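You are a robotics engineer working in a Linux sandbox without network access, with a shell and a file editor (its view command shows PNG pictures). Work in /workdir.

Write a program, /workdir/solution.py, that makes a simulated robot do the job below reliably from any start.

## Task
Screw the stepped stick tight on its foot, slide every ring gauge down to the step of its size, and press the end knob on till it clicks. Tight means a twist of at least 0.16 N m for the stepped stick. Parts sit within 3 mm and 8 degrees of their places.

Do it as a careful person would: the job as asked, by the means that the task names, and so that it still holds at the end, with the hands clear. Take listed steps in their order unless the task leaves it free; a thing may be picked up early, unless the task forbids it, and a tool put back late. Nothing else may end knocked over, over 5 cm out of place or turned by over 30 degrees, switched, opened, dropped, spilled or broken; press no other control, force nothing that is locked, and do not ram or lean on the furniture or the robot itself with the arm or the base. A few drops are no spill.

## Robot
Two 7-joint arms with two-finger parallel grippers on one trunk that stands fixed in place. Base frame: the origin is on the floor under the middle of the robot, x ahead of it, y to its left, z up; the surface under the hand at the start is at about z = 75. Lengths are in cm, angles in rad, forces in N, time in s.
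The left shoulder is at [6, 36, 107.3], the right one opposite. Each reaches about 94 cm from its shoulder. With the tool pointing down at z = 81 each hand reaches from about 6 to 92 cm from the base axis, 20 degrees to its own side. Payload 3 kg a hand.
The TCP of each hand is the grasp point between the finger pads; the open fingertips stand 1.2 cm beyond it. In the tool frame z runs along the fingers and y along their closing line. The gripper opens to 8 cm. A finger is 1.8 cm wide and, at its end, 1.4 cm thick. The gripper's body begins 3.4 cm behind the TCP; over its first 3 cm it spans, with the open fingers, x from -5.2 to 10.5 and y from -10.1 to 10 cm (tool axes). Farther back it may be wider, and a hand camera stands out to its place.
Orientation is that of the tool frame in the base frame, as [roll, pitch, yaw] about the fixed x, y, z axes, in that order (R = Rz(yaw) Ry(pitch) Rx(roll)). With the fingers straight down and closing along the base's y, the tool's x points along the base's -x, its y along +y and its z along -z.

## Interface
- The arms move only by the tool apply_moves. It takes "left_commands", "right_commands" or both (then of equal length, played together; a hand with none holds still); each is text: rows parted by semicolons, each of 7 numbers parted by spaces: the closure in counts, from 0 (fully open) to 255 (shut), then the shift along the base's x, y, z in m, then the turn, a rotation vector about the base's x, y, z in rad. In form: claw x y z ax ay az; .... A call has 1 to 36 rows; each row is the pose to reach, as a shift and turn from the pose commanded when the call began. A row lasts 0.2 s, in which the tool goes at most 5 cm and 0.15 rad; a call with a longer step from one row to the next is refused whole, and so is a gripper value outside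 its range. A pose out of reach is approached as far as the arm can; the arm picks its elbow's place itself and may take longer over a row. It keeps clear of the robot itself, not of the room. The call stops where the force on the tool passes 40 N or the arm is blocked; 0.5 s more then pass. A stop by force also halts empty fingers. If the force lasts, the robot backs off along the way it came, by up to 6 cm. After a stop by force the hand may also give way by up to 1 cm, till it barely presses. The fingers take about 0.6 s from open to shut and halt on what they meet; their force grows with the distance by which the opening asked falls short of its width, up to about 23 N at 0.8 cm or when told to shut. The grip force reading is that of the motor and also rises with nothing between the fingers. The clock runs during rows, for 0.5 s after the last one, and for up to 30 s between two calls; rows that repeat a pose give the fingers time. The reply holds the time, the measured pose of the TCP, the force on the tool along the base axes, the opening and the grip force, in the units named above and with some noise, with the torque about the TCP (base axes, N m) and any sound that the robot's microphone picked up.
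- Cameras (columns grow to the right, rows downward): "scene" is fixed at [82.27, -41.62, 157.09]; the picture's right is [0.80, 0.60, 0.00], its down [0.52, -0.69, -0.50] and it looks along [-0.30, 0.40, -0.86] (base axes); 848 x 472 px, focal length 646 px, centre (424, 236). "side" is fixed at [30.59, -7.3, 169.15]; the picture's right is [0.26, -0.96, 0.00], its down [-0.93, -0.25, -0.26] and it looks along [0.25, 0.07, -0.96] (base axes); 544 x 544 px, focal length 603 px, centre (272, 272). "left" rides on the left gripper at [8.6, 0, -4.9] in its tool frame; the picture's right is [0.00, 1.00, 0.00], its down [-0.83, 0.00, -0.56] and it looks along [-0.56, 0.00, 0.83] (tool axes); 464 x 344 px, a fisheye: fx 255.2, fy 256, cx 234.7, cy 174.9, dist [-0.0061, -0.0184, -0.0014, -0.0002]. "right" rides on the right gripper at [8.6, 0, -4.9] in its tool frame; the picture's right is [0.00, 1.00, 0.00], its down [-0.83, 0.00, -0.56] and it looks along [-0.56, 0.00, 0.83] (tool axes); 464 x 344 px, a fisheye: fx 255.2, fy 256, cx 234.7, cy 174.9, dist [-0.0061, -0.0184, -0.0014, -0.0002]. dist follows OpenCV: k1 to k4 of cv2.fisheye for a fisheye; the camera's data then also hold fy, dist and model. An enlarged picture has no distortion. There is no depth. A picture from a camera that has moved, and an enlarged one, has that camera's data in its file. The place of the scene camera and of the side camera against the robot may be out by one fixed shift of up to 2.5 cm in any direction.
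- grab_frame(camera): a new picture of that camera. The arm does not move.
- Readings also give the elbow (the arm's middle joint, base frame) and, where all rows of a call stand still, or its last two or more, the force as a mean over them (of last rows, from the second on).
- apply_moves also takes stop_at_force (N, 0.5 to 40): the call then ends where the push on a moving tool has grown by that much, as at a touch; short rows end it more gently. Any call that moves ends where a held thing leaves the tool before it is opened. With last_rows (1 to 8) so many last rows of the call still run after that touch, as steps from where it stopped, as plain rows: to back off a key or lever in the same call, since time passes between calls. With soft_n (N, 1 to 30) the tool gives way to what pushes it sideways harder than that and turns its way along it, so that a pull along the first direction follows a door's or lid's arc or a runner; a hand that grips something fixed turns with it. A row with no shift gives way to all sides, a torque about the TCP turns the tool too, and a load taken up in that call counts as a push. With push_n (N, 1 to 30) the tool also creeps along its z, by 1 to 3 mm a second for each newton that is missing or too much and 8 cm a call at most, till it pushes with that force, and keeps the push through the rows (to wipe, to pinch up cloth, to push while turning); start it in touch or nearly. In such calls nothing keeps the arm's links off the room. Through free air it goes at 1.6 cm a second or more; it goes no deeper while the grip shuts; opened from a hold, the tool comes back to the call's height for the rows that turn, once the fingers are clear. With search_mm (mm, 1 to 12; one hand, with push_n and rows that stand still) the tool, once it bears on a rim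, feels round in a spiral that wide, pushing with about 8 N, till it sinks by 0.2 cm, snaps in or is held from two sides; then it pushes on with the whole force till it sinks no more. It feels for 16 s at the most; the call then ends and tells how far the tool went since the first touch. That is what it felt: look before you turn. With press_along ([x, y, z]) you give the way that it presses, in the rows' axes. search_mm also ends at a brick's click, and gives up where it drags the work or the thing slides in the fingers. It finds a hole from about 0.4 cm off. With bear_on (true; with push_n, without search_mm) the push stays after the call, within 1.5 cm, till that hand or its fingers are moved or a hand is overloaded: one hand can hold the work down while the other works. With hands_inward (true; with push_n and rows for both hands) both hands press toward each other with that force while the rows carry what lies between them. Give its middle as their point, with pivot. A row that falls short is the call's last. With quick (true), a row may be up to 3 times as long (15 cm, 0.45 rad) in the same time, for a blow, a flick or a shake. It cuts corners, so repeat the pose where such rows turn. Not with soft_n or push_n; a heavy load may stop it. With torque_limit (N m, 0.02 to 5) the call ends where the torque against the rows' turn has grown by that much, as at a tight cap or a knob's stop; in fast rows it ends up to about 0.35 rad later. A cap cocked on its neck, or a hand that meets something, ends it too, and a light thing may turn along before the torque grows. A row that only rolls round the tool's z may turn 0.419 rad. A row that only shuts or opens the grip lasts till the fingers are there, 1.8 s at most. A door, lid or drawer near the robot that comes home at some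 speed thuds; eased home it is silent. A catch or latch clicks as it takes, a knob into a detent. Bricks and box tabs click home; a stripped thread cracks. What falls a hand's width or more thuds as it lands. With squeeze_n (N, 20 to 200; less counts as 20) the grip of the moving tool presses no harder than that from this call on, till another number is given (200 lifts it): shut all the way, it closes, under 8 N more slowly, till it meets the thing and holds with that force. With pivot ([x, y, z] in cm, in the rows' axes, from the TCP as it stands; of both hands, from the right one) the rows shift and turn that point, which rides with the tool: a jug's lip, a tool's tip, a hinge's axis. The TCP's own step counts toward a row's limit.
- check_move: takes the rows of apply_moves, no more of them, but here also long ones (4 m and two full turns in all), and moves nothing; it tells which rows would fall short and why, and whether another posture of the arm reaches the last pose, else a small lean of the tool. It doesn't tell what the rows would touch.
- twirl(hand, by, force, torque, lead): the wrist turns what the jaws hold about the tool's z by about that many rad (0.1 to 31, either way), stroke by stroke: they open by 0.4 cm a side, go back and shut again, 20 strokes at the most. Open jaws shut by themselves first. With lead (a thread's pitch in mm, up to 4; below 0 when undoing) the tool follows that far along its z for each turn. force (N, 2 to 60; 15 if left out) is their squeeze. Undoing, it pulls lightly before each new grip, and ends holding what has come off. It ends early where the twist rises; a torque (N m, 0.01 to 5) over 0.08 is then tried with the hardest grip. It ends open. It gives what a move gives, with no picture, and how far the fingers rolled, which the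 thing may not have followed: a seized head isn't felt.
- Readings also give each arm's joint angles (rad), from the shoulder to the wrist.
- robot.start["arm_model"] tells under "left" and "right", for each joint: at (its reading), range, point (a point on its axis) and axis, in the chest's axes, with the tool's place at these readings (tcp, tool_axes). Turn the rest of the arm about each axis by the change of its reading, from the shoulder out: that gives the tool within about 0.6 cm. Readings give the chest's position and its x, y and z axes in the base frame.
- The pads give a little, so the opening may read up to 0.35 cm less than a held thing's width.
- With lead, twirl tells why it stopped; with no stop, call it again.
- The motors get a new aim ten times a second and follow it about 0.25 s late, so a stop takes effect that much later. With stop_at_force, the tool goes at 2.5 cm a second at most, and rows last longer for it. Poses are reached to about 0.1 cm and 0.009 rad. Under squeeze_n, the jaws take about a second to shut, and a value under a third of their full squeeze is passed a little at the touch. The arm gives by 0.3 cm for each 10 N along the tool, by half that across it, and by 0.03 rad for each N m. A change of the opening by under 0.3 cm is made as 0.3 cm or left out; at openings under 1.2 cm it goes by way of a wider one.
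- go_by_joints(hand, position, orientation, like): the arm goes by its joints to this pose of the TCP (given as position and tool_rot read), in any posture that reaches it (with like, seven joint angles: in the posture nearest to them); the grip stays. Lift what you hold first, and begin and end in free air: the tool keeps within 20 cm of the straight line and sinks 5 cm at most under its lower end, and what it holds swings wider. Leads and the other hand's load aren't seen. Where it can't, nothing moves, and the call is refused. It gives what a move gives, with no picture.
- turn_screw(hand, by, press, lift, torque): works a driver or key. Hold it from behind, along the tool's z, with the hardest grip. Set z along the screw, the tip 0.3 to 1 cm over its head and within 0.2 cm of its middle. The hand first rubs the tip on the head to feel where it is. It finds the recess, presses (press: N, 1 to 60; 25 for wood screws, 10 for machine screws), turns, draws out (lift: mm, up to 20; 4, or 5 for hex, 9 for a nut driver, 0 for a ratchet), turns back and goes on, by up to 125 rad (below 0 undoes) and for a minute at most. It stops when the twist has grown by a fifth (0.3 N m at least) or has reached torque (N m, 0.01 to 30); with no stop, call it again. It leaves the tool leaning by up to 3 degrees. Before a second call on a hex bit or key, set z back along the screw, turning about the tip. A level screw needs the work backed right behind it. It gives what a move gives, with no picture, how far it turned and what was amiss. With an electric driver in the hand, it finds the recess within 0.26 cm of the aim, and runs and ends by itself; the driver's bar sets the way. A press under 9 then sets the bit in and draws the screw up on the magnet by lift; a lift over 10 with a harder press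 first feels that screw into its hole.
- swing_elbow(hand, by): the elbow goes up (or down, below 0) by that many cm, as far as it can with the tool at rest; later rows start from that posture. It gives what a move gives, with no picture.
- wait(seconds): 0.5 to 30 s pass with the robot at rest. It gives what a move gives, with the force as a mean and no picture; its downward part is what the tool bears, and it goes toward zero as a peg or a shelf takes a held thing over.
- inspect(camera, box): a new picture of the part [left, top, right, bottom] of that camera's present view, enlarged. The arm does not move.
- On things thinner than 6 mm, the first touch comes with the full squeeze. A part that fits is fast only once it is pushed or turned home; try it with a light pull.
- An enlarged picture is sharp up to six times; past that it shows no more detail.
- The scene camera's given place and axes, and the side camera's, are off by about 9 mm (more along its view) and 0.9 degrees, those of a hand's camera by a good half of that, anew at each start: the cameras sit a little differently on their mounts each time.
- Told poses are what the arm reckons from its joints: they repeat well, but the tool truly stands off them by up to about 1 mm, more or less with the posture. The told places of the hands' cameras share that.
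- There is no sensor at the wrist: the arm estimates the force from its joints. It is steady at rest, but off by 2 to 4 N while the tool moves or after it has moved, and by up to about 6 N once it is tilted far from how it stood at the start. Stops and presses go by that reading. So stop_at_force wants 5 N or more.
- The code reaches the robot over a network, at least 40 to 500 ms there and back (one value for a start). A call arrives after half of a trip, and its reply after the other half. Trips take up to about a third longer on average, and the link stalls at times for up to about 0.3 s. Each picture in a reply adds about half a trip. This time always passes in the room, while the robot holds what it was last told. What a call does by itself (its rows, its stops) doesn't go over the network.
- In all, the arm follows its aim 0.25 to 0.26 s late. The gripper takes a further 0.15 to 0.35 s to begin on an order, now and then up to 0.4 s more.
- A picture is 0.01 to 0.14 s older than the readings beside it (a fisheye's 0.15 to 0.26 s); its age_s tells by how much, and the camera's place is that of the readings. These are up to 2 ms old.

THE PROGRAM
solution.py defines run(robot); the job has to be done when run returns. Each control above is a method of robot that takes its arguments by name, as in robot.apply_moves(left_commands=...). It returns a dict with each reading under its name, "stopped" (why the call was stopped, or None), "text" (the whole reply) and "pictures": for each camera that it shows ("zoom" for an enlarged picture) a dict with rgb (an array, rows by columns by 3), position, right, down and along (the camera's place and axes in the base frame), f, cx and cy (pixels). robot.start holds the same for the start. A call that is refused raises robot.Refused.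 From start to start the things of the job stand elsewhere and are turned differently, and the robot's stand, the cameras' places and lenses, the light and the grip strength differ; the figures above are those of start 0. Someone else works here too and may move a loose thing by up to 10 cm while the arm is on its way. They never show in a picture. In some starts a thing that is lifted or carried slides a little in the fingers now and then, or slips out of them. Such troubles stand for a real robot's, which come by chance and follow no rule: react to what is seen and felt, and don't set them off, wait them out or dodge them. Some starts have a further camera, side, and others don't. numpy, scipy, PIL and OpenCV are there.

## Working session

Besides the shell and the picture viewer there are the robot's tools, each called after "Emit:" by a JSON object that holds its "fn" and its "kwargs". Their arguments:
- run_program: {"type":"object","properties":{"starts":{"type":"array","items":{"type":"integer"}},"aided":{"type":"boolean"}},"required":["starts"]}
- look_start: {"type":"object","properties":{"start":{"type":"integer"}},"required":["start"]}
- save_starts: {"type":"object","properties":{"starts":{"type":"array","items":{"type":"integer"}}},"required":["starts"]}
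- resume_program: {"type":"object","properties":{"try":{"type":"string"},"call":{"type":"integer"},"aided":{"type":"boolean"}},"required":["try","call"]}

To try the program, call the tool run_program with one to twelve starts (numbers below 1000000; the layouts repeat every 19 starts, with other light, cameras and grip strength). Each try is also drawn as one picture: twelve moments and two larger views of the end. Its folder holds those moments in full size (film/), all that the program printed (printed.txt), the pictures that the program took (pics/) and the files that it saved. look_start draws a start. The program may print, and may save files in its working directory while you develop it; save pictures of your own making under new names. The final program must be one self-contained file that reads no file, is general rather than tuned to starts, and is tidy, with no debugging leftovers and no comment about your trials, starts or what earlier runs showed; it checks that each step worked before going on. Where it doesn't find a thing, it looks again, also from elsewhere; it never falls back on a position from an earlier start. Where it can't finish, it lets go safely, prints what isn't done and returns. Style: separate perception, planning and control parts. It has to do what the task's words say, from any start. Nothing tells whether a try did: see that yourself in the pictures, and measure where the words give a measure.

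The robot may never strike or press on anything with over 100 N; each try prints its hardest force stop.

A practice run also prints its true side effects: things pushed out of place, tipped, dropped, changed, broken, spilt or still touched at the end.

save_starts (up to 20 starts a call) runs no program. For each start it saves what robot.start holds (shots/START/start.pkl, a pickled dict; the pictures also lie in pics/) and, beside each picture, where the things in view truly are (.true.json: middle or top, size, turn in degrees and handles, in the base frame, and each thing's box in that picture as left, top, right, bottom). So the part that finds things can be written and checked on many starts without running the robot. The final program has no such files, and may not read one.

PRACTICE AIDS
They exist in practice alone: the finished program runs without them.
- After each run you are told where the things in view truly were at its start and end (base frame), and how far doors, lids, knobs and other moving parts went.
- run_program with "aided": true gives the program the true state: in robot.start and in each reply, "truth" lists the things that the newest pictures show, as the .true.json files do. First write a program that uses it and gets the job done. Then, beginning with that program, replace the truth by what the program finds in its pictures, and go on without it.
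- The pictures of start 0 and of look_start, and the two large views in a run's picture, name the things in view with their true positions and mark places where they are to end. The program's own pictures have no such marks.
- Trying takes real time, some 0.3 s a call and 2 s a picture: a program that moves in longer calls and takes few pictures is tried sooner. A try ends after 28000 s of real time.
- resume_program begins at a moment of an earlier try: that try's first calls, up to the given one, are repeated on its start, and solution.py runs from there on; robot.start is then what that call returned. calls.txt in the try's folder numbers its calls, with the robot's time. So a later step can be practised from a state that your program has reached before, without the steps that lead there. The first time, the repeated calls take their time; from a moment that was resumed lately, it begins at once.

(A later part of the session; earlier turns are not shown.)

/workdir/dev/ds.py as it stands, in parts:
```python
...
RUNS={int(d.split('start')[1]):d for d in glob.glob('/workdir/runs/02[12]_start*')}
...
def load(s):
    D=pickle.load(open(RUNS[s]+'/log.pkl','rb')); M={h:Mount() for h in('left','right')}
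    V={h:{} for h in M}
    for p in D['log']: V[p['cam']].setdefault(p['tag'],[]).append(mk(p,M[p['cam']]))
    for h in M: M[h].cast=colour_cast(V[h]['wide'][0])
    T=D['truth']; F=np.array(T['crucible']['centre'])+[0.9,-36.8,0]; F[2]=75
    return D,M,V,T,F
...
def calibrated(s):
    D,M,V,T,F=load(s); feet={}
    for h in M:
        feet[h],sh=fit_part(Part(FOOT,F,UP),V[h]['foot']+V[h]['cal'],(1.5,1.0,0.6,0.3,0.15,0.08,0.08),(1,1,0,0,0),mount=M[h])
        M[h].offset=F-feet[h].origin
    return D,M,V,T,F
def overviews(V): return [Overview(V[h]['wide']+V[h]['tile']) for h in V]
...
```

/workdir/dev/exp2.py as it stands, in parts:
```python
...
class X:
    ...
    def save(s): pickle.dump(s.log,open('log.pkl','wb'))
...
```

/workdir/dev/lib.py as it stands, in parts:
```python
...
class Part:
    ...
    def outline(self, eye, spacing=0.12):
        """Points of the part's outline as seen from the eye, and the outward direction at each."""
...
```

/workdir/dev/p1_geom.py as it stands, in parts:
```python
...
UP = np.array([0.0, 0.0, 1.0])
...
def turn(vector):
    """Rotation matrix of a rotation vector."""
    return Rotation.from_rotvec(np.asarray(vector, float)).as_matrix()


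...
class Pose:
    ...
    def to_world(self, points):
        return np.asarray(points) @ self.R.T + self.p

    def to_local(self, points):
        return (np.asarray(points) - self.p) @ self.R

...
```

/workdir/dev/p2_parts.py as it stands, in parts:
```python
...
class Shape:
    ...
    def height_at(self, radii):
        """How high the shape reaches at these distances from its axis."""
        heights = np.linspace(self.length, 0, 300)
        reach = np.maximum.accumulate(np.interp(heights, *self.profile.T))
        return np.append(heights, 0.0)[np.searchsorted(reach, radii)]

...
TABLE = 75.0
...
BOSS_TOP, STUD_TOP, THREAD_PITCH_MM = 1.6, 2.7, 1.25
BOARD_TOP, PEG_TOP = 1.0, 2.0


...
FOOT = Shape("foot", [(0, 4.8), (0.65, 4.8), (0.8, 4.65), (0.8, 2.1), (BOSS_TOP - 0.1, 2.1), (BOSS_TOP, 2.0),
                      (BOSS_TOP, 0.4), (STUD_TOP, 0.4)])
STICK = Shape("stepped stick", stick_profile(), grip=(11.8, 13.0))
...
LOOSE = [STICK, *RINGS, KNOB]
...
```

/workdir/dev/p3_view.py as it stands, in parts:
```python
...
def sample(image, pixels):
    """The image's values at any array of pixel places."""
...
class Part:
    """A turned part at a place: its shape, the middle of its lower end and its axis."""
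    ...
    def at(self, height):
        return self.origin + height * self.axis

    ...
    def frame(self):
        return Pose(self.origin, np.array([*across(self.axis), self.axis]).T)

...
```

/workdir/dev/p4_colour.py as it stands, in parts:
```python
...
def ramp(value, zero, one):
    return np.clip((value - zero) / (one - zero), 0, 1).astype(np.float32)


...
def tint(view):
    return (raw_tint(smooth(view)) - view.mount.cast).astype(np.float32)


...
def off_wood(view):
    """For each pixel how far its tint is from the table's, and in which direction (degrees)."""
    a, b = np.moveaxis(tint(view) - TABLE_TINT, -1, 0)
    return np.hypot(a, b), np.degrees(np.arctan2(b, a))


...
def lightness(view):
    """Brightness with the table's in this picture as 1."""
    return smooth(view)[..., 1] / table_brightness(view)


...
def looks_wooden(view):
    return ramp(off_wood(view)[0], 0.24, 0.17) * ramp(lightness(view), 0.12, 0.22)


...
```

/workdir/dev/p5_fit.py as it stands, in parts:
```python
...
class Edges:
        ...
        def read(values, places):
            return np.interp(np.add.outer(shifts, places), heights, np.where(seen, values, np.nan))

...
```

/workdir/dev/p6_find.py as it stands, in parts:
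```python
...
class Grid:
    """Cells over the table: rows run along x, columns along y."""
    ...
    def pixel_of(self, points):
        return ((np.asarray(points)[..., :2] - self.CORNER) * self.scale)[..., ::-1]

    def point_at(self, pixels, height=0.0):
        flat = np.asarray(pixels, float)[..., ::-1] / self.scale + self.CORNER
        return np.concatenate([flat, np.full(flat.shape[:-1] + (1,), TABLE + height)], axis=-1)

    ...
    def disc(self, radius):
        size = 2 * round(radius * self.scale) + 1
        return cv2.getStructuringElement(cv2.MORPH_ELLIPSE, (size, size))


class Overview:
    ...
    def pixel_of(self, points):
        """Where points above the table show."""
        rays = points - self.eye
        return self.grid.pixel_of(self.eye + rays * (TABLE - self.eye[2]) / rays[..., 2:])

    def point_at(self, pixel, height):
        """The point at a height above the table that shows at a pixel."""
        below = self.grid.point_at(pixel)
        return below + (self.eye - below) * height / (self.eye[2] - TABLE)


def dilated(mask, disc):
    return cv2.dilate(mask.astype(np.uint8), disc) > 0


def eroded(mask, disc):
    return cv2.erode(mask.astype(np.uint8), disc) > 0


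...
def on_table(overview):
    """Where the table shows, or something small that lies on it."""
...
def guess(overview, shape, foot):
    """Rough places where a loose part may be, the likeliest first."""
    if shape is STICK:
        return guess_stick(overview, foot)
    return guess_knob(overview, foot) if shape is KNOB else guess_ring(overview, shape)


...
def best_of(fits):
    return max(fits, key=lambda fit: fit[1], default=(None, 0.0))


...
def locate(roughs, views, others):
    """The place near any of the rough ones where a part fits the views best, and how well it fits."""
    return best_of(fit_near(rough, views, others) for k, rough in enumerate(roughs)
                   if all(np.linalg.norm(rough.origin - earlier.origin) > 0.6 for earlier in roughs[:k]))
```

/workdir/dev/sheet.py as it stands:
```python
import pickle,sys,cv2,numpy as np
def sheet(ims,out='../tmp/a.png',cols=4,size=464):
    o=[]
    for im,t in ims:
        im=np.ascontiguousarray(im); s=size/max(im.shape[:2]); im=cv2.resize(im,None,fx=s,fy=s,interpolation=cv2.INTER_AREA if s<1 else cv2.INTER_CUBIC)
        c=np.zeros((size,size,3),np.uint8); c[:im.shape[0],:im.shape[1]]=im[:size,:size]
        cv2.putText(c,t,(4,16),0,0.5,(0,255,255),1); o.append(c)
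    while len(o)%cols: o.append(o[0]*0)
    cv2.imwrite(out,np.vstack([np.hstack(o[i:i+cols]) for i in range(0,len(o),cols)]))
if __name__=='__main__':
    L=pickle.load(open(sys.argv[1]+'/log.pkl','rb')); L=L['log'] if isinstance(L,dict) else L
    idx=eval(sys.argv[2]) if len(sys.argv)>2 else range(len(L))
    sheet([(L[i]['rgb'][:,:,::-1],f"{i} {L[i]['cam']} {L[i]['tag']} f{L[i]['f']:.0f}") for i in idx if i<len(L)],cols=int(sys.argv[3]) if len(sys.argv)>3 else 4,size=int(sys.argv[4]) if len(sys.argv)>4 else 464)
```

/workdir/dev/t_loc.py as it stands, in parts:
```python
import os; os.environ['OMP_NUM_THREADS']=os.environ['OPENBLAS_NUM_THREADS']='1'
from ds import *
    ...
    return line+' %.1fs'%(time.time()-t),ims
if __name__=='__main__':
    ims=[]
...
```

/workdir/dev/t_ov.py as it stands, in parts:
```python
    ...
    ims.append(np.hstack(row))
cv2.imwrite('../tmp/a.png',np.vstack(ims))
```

View /workdir/tmp/a.png

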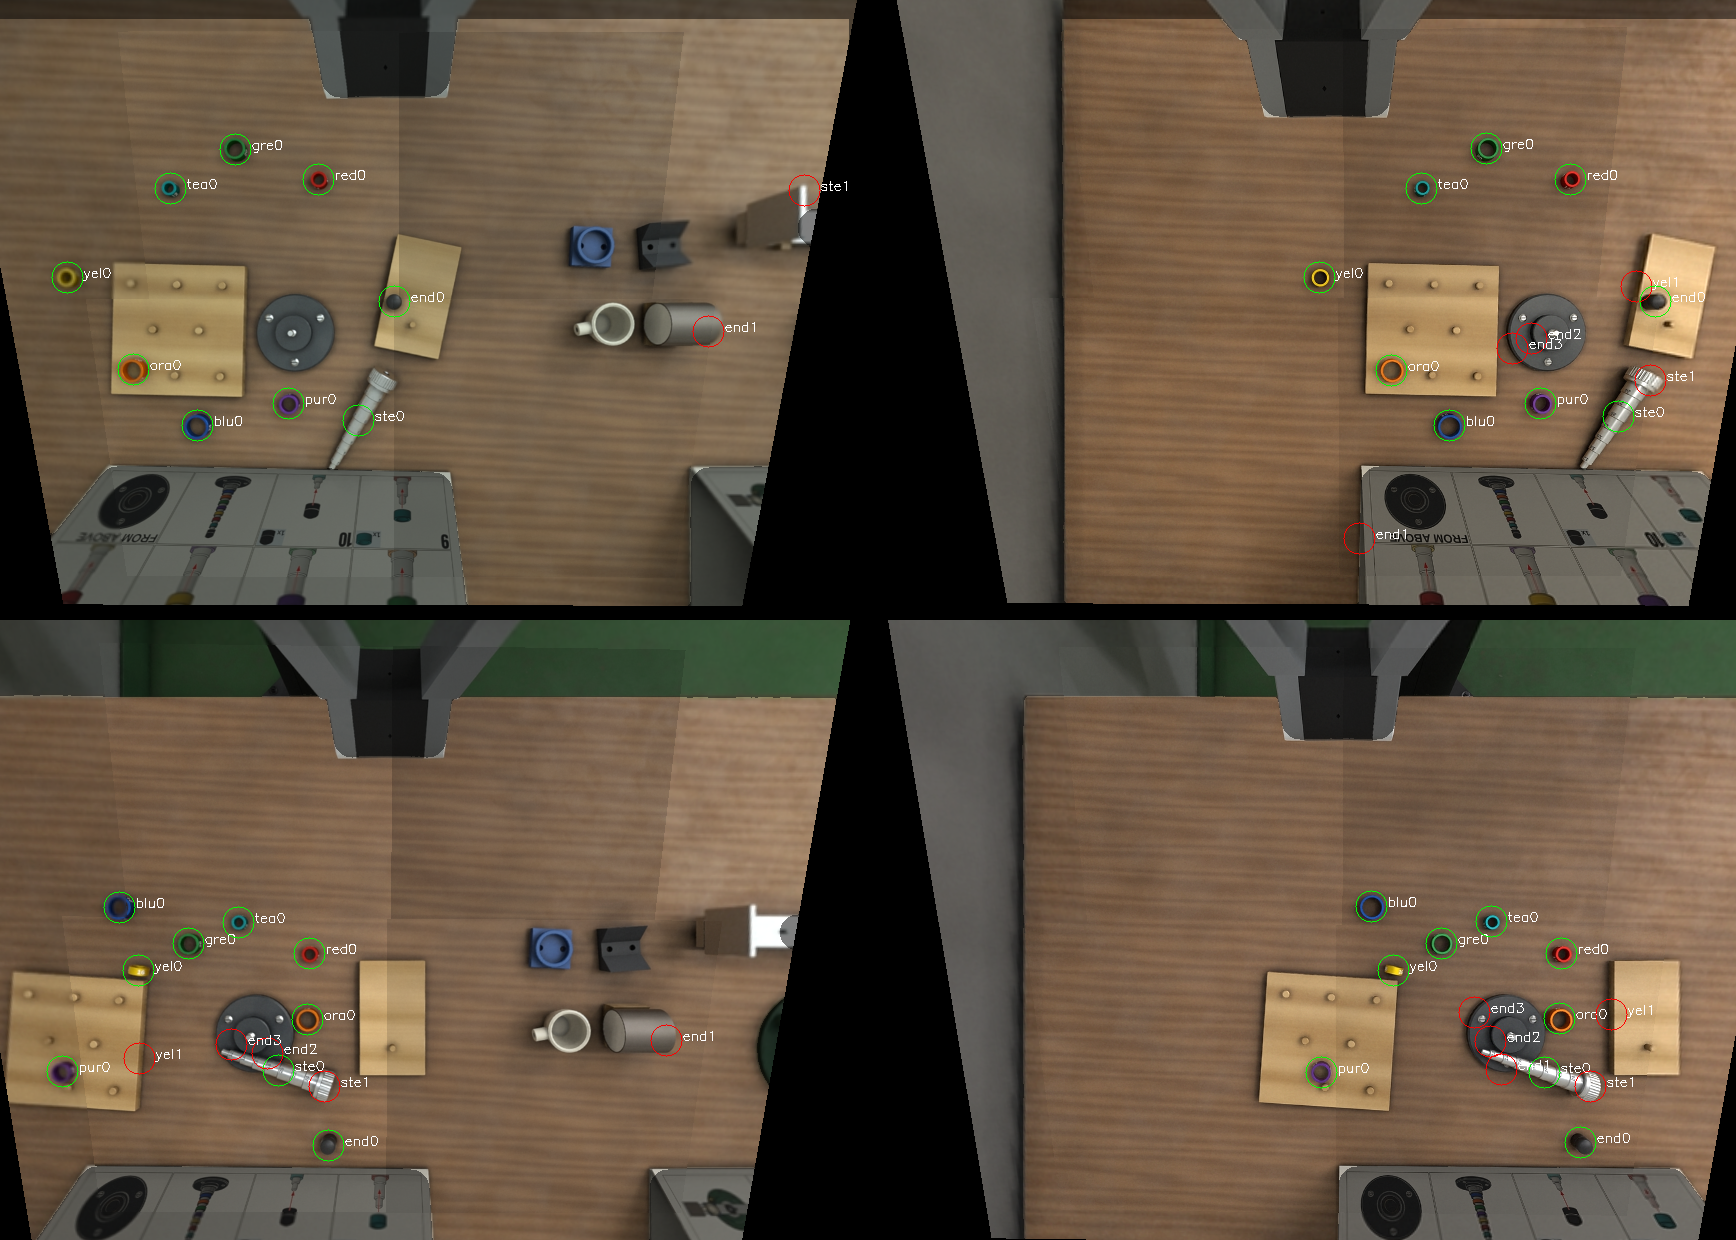

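```bash
cd /workdir/dev; python3 - <<'E'
s=open('p2_parts.py').read()
s=s.replace("BOARD_TOP, PEG_TOP = 1.0, 2.0\n","""BOARD_TOP, PEG_RADIUS = 1.0, 0.45
LEAFLET_TOP, LEAFLET_SLOPE = 27.0, 1.38

# The two wooden boards: their sides, the top of their pegs, and where pegs may stand whichever way round they lie.
BOARDS = [((16, 16), 1.6, [(x, y) for x in (-5.5, 0, 5.5) for y in (-5.5, 0, 5.5) if x or y]
           + [(-2.75, 0), (2.75, 0), (0, -2.75), (0, 2.75)]),
          ((8, 14), 2.0, [(0, -3.5), (0, 3.5)])]
""")
open('p2_parts.py','w').write(s)
E
cat > p6_relief.py <<'E'

# ======================================================================================================
# Perception: how high things stand on the table
# ======================================================================================================

class Relief:
    """How high things reach above the table, cell by cell. The stand's upright parts keep their exact shape."""

    grid = Grid(5)
    WALL = 150.0

    def __init__(self, heights, stand=()):
        self.heights, self.stand, self.widened = heights, stand, {}

    def cells_of(self, points):
        cells = np.clip(np.rint(self.grid.pixel_of(points)).astype(int), 0, np.array(self.grid.shape[::-1]) - 1)
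        return cells[..., 1], cells[..., 0]

    def with_parts(self, parts, stand=()):
        heights = self.heights.copy()
        for part in parts:
            points = part.frame.to_world(part.shape.surface)
            np.maximum.at(heights, self.cells_of(points), points[:, 2] - TABLE)
        return Relief(heights, stand)

    def within(self, margin):
        """For each cell the greatest height within a margin of it."""
        if margin not in self.widened:
            self.widened[margin] = cv2.dilate(self.heights, self.grid.disc(margin))
        return self.widened[margin]

    def top_under(self, points, margin):
        """The z of the highest thing within a margin of each point."""
        top = TABLE + self.within(margin)[self.cells_of(points)]
        if self.stand:
            distance = np.linalg.norm((points - self.stand[0].origin)[..., :2], axis=-1) - margin
            for part in self.stand:
                near = distance < part.shape.radius
                top[near] = np.maximum(top[near], part.origin[2] + part.shape.height_at(distance[near]))
        return top

    def lowest(self, places, rotations, cloud, margin):
        """For N tool poses the lowest z of the TCP at which a cloud of points (tool frame) clears everything."""
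        offsets = cloud.astype(np.float32) @ np.swapaxes(rotations, -1, -2).astype(np.float32)
        points = offsets + np.asarray(places, np.float32)[..., None, :]
        return np.max(self.top_under(points, margin) - offsets[..., 2], axis=-1)


def outside_board(points, sides):
    """How far points (in a board's own frame) lie outside its outline."""
    return np.max(np.abs(points[..., :2]) - np.array(sides) / 2, axis=-1)


def board_heights(overviews):
    """The heights of the boards, which are found as rectangles of lighter wood."""
    grid = Relief.grid
    tops = grid.points(BOARD_TOP)
    light = np.min([sample(np.where(looks_wooden(o) > 0.5, np.clip(lightness(o), 0.8, 2.0), 9).astype(np.float32),
                           o.pixel_of(tops)) for o in overviews], axis=0)
    light = np.log(np.where(light > 2.0, 1.0, light))
    around = grid.point_at(np.moveaxis(np.mgrid[-65:66, -65:66][::-1], 0, -1)) - grid.point_at([0, 0])
    heights = np.zeros(grid.shape, np.float32)
    for sides, peg_top, pegs in BOARDS:
        finds = []
        for angle in np.radians(np.arange(0, 90 if sides[0] == sides[1] else 180, 1.5)):
            outside = outside_board(around @ turn(angle * UP), sides)
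            edge = -np.clip(outside / 0.15, -1, 1) * (np.abs(outside) < 0.8)
            edge = np.where(edge > 0, edge / edge[edge > 0].sum(), edge / -edge[edge < 0].sum())
            _, score, _, pixel = cv2.minMaxLoc(cv2.filter2D(light, -1, edge.astype(np.float32)))
            finds.append((Pose(grid.point_at(pixel), turn(angle * UP)), score))
        pose, score = best_of(finds)
        if score > 0.2:
            local = pose.to_local(tops)[..., :2]
            board = outside_board(local, sides) < 0.05
            on_peg = np.linalg.norm(local[board][:, None] - pegs, axis=-1).min(axis=1) < PEG_RADIUS + 0.05
            heights[board], light[board] = np.where(on_peg, peg_top, BOARD_TOP), 0.0
    return heights


def free_of_clutter(overview, parts):
    """Where the overview shows the table, a board or one of the parts."""
    grid, known = overview.grid, np.zeros(overview.grid.shape, np.uint8)
    for part in parts:
        pixels = overview.pixel_of(part.frame.to_world(part.shape.sparse_surface))
        cv2.fillConvexPoly(known, cv2.convexHull(np.rint(pixels).astype(np.int32)), 1)
    near_table = dilated(on_table(overview), grid.disc(0.3))
    free = near_table & ((looks_wooden(overview) > 0.5) | dilated(known, grid.disc(0.6)))
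    return eroded(dilated(free, grid.disc(0.5)), grid.disc(0.5))


def clutter_heights(overviews, parts):
    """How high all else may be: up to where the table was seen through the air above it."""
    grid = Relief.grid
    masks = [free_of_clutter(overview, parts).astype(np.float32) for overview in overviews]
    heights = np.full(grid.shape, LEAFLET_TOP, np.float32)
    for height in (20, 15, 12, 10, 8, 7, 6, 5, 4, 3, 2, 1, 0):
        points = grid.points(height)
        for overview, mask in zip(overviews, masks):
            pixels = overview.pixel_of(points)
            inside = np.all((pixels >= 0) & (pixels < mask.shape[::-1]), axis=-1)
            heights[inside & (sample(mask, pixels) > 0.5)] = height
    bare = heights == 0
    behind = np.cumsum(bare[::-1], axis=0)[::-1] == 0
    leaning_back = 0.3 + LEAFLET_SLOPE * np.cumsum(behind, axis=0) / grid.scale
    leaning_back = cv2.dilate(leaning_back.astype(np.float32), np.ones((1, 2 * grid.scale + 1)))
    heights[behind] = np.minimum(heights, leaning_back)[behind]
    heights[np.cumsum(bare, axis=0) == 0] = 0
    heights[:, bare.sum(axis=0) < 8 * grid.scale] = Relief.WALL
    return heights
E
cat > t_rel.py <<'E'
import os; os.environ['OMP_NUM_THREADS']=os.environ['OPENBLAS_NUM_THREADS']='1'
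from ds import *
from multiprocessing import Pool
cv2.setNumThreads(1)
def one(s):
    D,M,V,T,F=calibrated(s); O=overviews(V); foot=Part(FOOT,F,UP)
    views=[v for h in V for k in V[h] if k!='cal' for v in V[h][k]]
    fn=f'../tmp/parts{s}.pkl'
    if not os.path.exists(fn):
        found=[]
        for sh in LOOSE:
            G=[g for o in O for g in guess(o,sh,foot) if np.linalg.norm(g.middle-T[sh.name]['centre'])<3+4*(sh is STICK)]
            found.append(locate(G,views,found+[foot])[0])
        pickle.dump([(p.origin,p.axis) for p in found],open(fn,'wb'))
    found=[Part(sh,*x) for sh,x in zip(LOOSE,pickle.load(open(fn,'rb')))]
    t=time.time(); B=board_heights(O); t1=time.time(); C=clutter_heights(O,found+[foot]); t2=time.time()
    H=Relief(np.maximum(B,C)).with_parts(found+[foot]).heights
    np.save(f'../tmp/ground{s}.npy',np.maximum(B,C))
    im=cv2.applyColorMap((np.clip(np.sqrt(H/30),0,1)*255).astype(np.uint8),cv2.COLORMAP_TURBO)
    for t_ in T.values():
        if t_['name'] in [x.name for x in LOOSE]: continue
        c=np.array([[-1,-1,0],[1,-1,0],[1,1,0],[-1,1,0]])*t_['size']/2@turn(UP*np.radians(t_['yaw'])).T+t_['centre']
        cv2.polylines(im,[np.rint(Relief.grid.pixel_of(c)).astype(np.int32)],True,(255,255,255),1)
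    cv2.putText(im,f'{s} {t1-t:.1f} {t2-t1:.1f}',(200,20),0,0.6,(255,255,255))
    return im
if __name__=='__main__':
    ims=list(Pool(2).imap(one,[int(a) for a in sys.argv[1:]] or sorted(RUNS)))
    ims=ims[:8]
    cv2.imwrite('../tmp/a.png',np.vstack([np.hstack(ims[i:i+2]) for i in range(0,len(ims),2)]))
E
time python3 t_rel.py 1 2 3 4 13 14 15 18
```

```text
real	0m35.238s
user	1m4.403s
sys	0m2.505s
```

View /workdir/tmp/a.png

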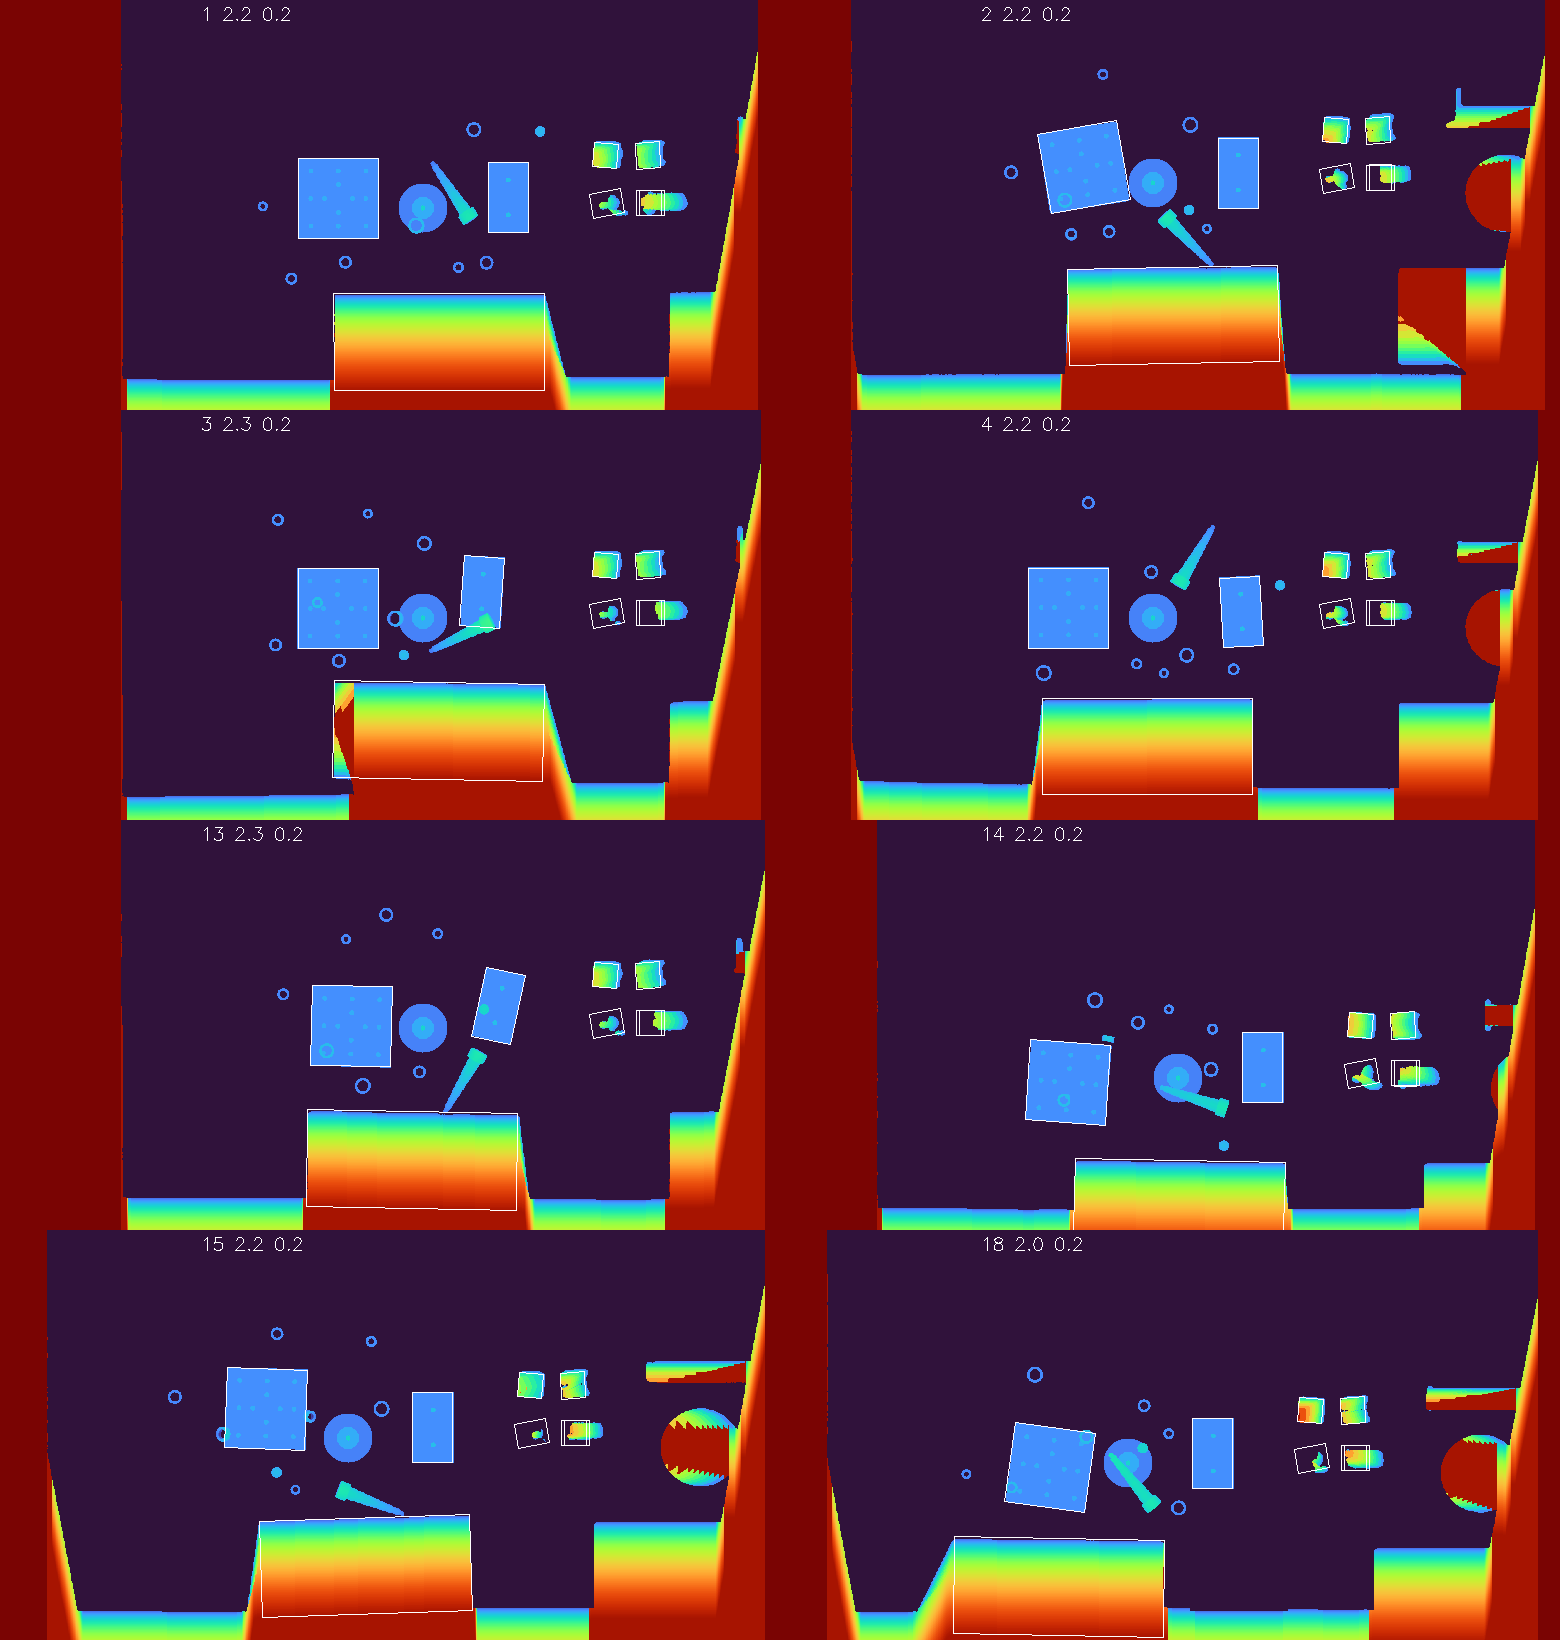

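```bash
cd /workdir/dev; cat > t_wood.py <<'E'
from ds import *
ims=[]
for s in (2,15,18,7,9,11):
    D,M,V,T,F=calibrated(s); O=overviews(V); o=O[0]
    d=cv2.GaussianBlur(off_wood(o)[0],(0,0),0.1)
    im=cv2.applyColorMap((np.clip(d/0.3,0,1)*255).astype(np.uint8),cv2.COLORMAP_TURBO)
    ims.append(np.hstack([np.clip(o.rgb[150:450,400:1150,::-1],0,255).astype(np.uint8),im[150:450,400:1150]]))
cv2.imwrite('../tmp/a.png',np.vstack(ims))
E
python3 t_wood.py
```

```text
(no output)
```

View /workdir/tmp/a.png

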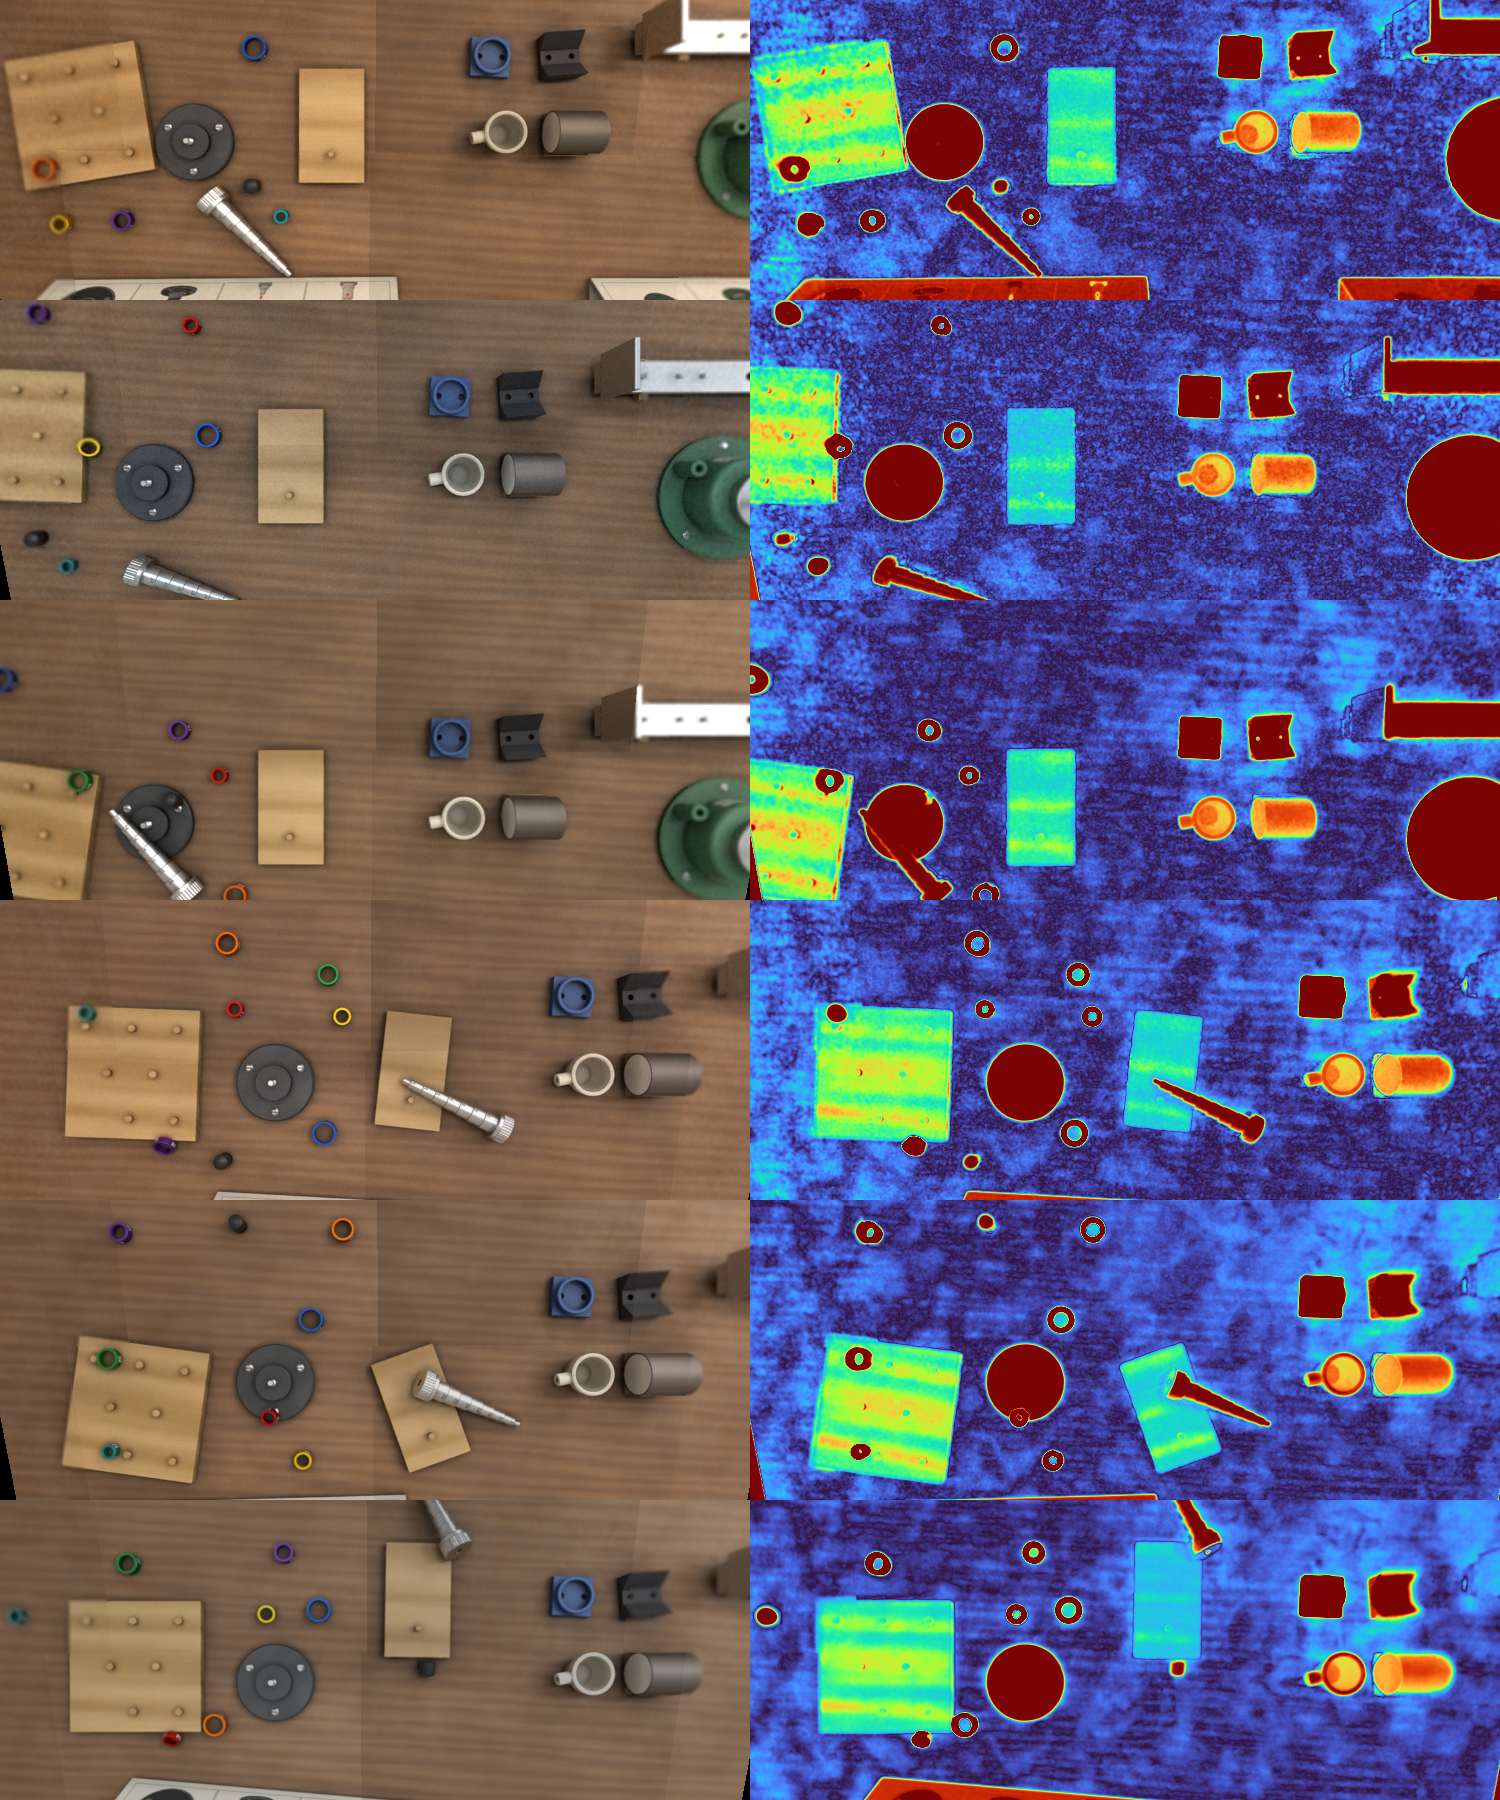

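```bash
cd /workdir/dev; python3 - <<'E'
s=open('p4_colour.py').read()
s=s.replace("""    return ramp(off_wood(view)[0], 0.24, 0.17) * ramp(lightness(view), 0.12, 0.22)
""","""    coloured = ramp(np.linalg.norm(tint(view), axis=-1), 0.22, 0.28)
    return coloured * ramp(off_wood(view)[0], 0.27, 0.2) * ramp(lightness(view), 0.12, 0.22)
""")
open('p4_colour.py','w').write(s)
E
cat t_guess.py; python3 t_rel.py 5 6 7 8 9 10 11 19; python3 t_guess.py
```

```text
from ds import *
np.set_printoptions(precision=1,suppress=True,linewidth=200)
for s in sorted(RUNS):
    D,M,V,T,F=load(s); t=time.time(); O=overviews(V); foot=guess_foot(O)
    line=f'{s:2d} foot {np.linalg.norm(foot.origin-F):.1f} '
    for sh in LOOSE:
        line+='| '+sh.name[:4]
        for o in O:
            G=guess(o,sh,foot); d=[np.linalg.norm((g.middle-T[sh.name]['centre'])[:2]) for g in G]
            line+=' '+(''.join('+' if x<2.5 else 'x' for x in d) or '-').ljust(4 if sh is KNOB else 2)
    print(line,'%.1fs'%(time.time()-t))
 1 foot 1.5 | step +x +x| blue +  + | oran +  + | gree +  + | purp +  + | yell +  + | red  +  + | teal +  + | end  +xxx +xxx 2.3s
 2 foot 0.6 | step +x +x| blue +  + | oran +  + | gree +  + | purp +  + | yell +x +x| red  +  + | teal +  + | end  +xxx +xxx 2.3s
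 3 foot 0.7 | step +x +x| blue +  + | oran +  + | gree +  + | purp +  + | yell +  +x| red  +  + | teal +  + | end  +xxx +xxx 2.3s
 4 foot 0.4 | step +x +x| blue +  + | oran +x +x| gree +  + | purp +  + | yell +x +x| red  +  + | teal +  + | end  +xxx +xxx 2.4s
 5 foot 0.3 | step +x +x| blue +  + | oran -  + | gree +  + | purp +  + | yell +x + | red  +  + | teal +  + | end  +xxx +xxx 2.3s
 6 foot 0.4 | step +x x+| blue +  + | oran +  +x| gree +  + | purp +  + | yell +  +x| red  +  + | teal +  + | end  +xx  xxxx 2.5s
 7 foot 0.6 | step +x xx| blue +  + | oran +  +x| gree +  + | purp +  + | yell +  +x| red  +  + | teal +  + | end  +xx  +xxx 2.3s
 8 foot 0.6 | step +x +x| blue +  + | oran +  + | gree +  + | purp +  + | yell +  + | red  +  + | teal +  + | end  +xx  +xxx 2.3s
 9 foot 0.8 | step +x xx| blue +  + | oran +  +x| gree +  + | purp +  + | yell +  +x| red  +  + | teal +  + | end  +xx  +xxx 2.2s
10 foot 0.4 | step +x +x| blue +  + | oran +  + | gree +  + | purp +  + | yell +  +x| red  +  + | teal +x +x| end  +xx  +xxx 2.3s
11 foot 0.5 | step +x +x| blue +  + | oran +  +x| gree +  +x| purp +  + | yell +  +x| red  +  + | teal +  + | end  +x   +xxx 2.3s
13 foot 0.9 | step +x +x| blue +  + | oran +  + | gree +  + | purp +  + | yell +  +x| red  +  + | teal +  + | end  +x   +xxx 2.6s
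14 foot 1.8 | step +x +x| blue +  + | oran +  + | gree +  + | purp +  + | yell +  +x| red  +  + | teal +  + | end  +xxx +xxx 2.2s
15 foot 0.7 | step +x +x| blue +  + | oran -  + | gree -  + | purp +  + | yell -  + | red  +  + | teal +  + | end  +xxx +xxx 2.3s
18 foot 0.8 | step +x +x| blue +  + | oran +  + | gree +  + | purp +  + | yell -  +x| red  +  + | teal -  + | end  xx+x xx+x 2.5s
19 foot 0.5 | step +x +x| blue +  + | oran +  +x| gree +  + | purp +  + | yell +  +x| red  +  + | teal +  + | end  +xxx +xxx 3.3s
```

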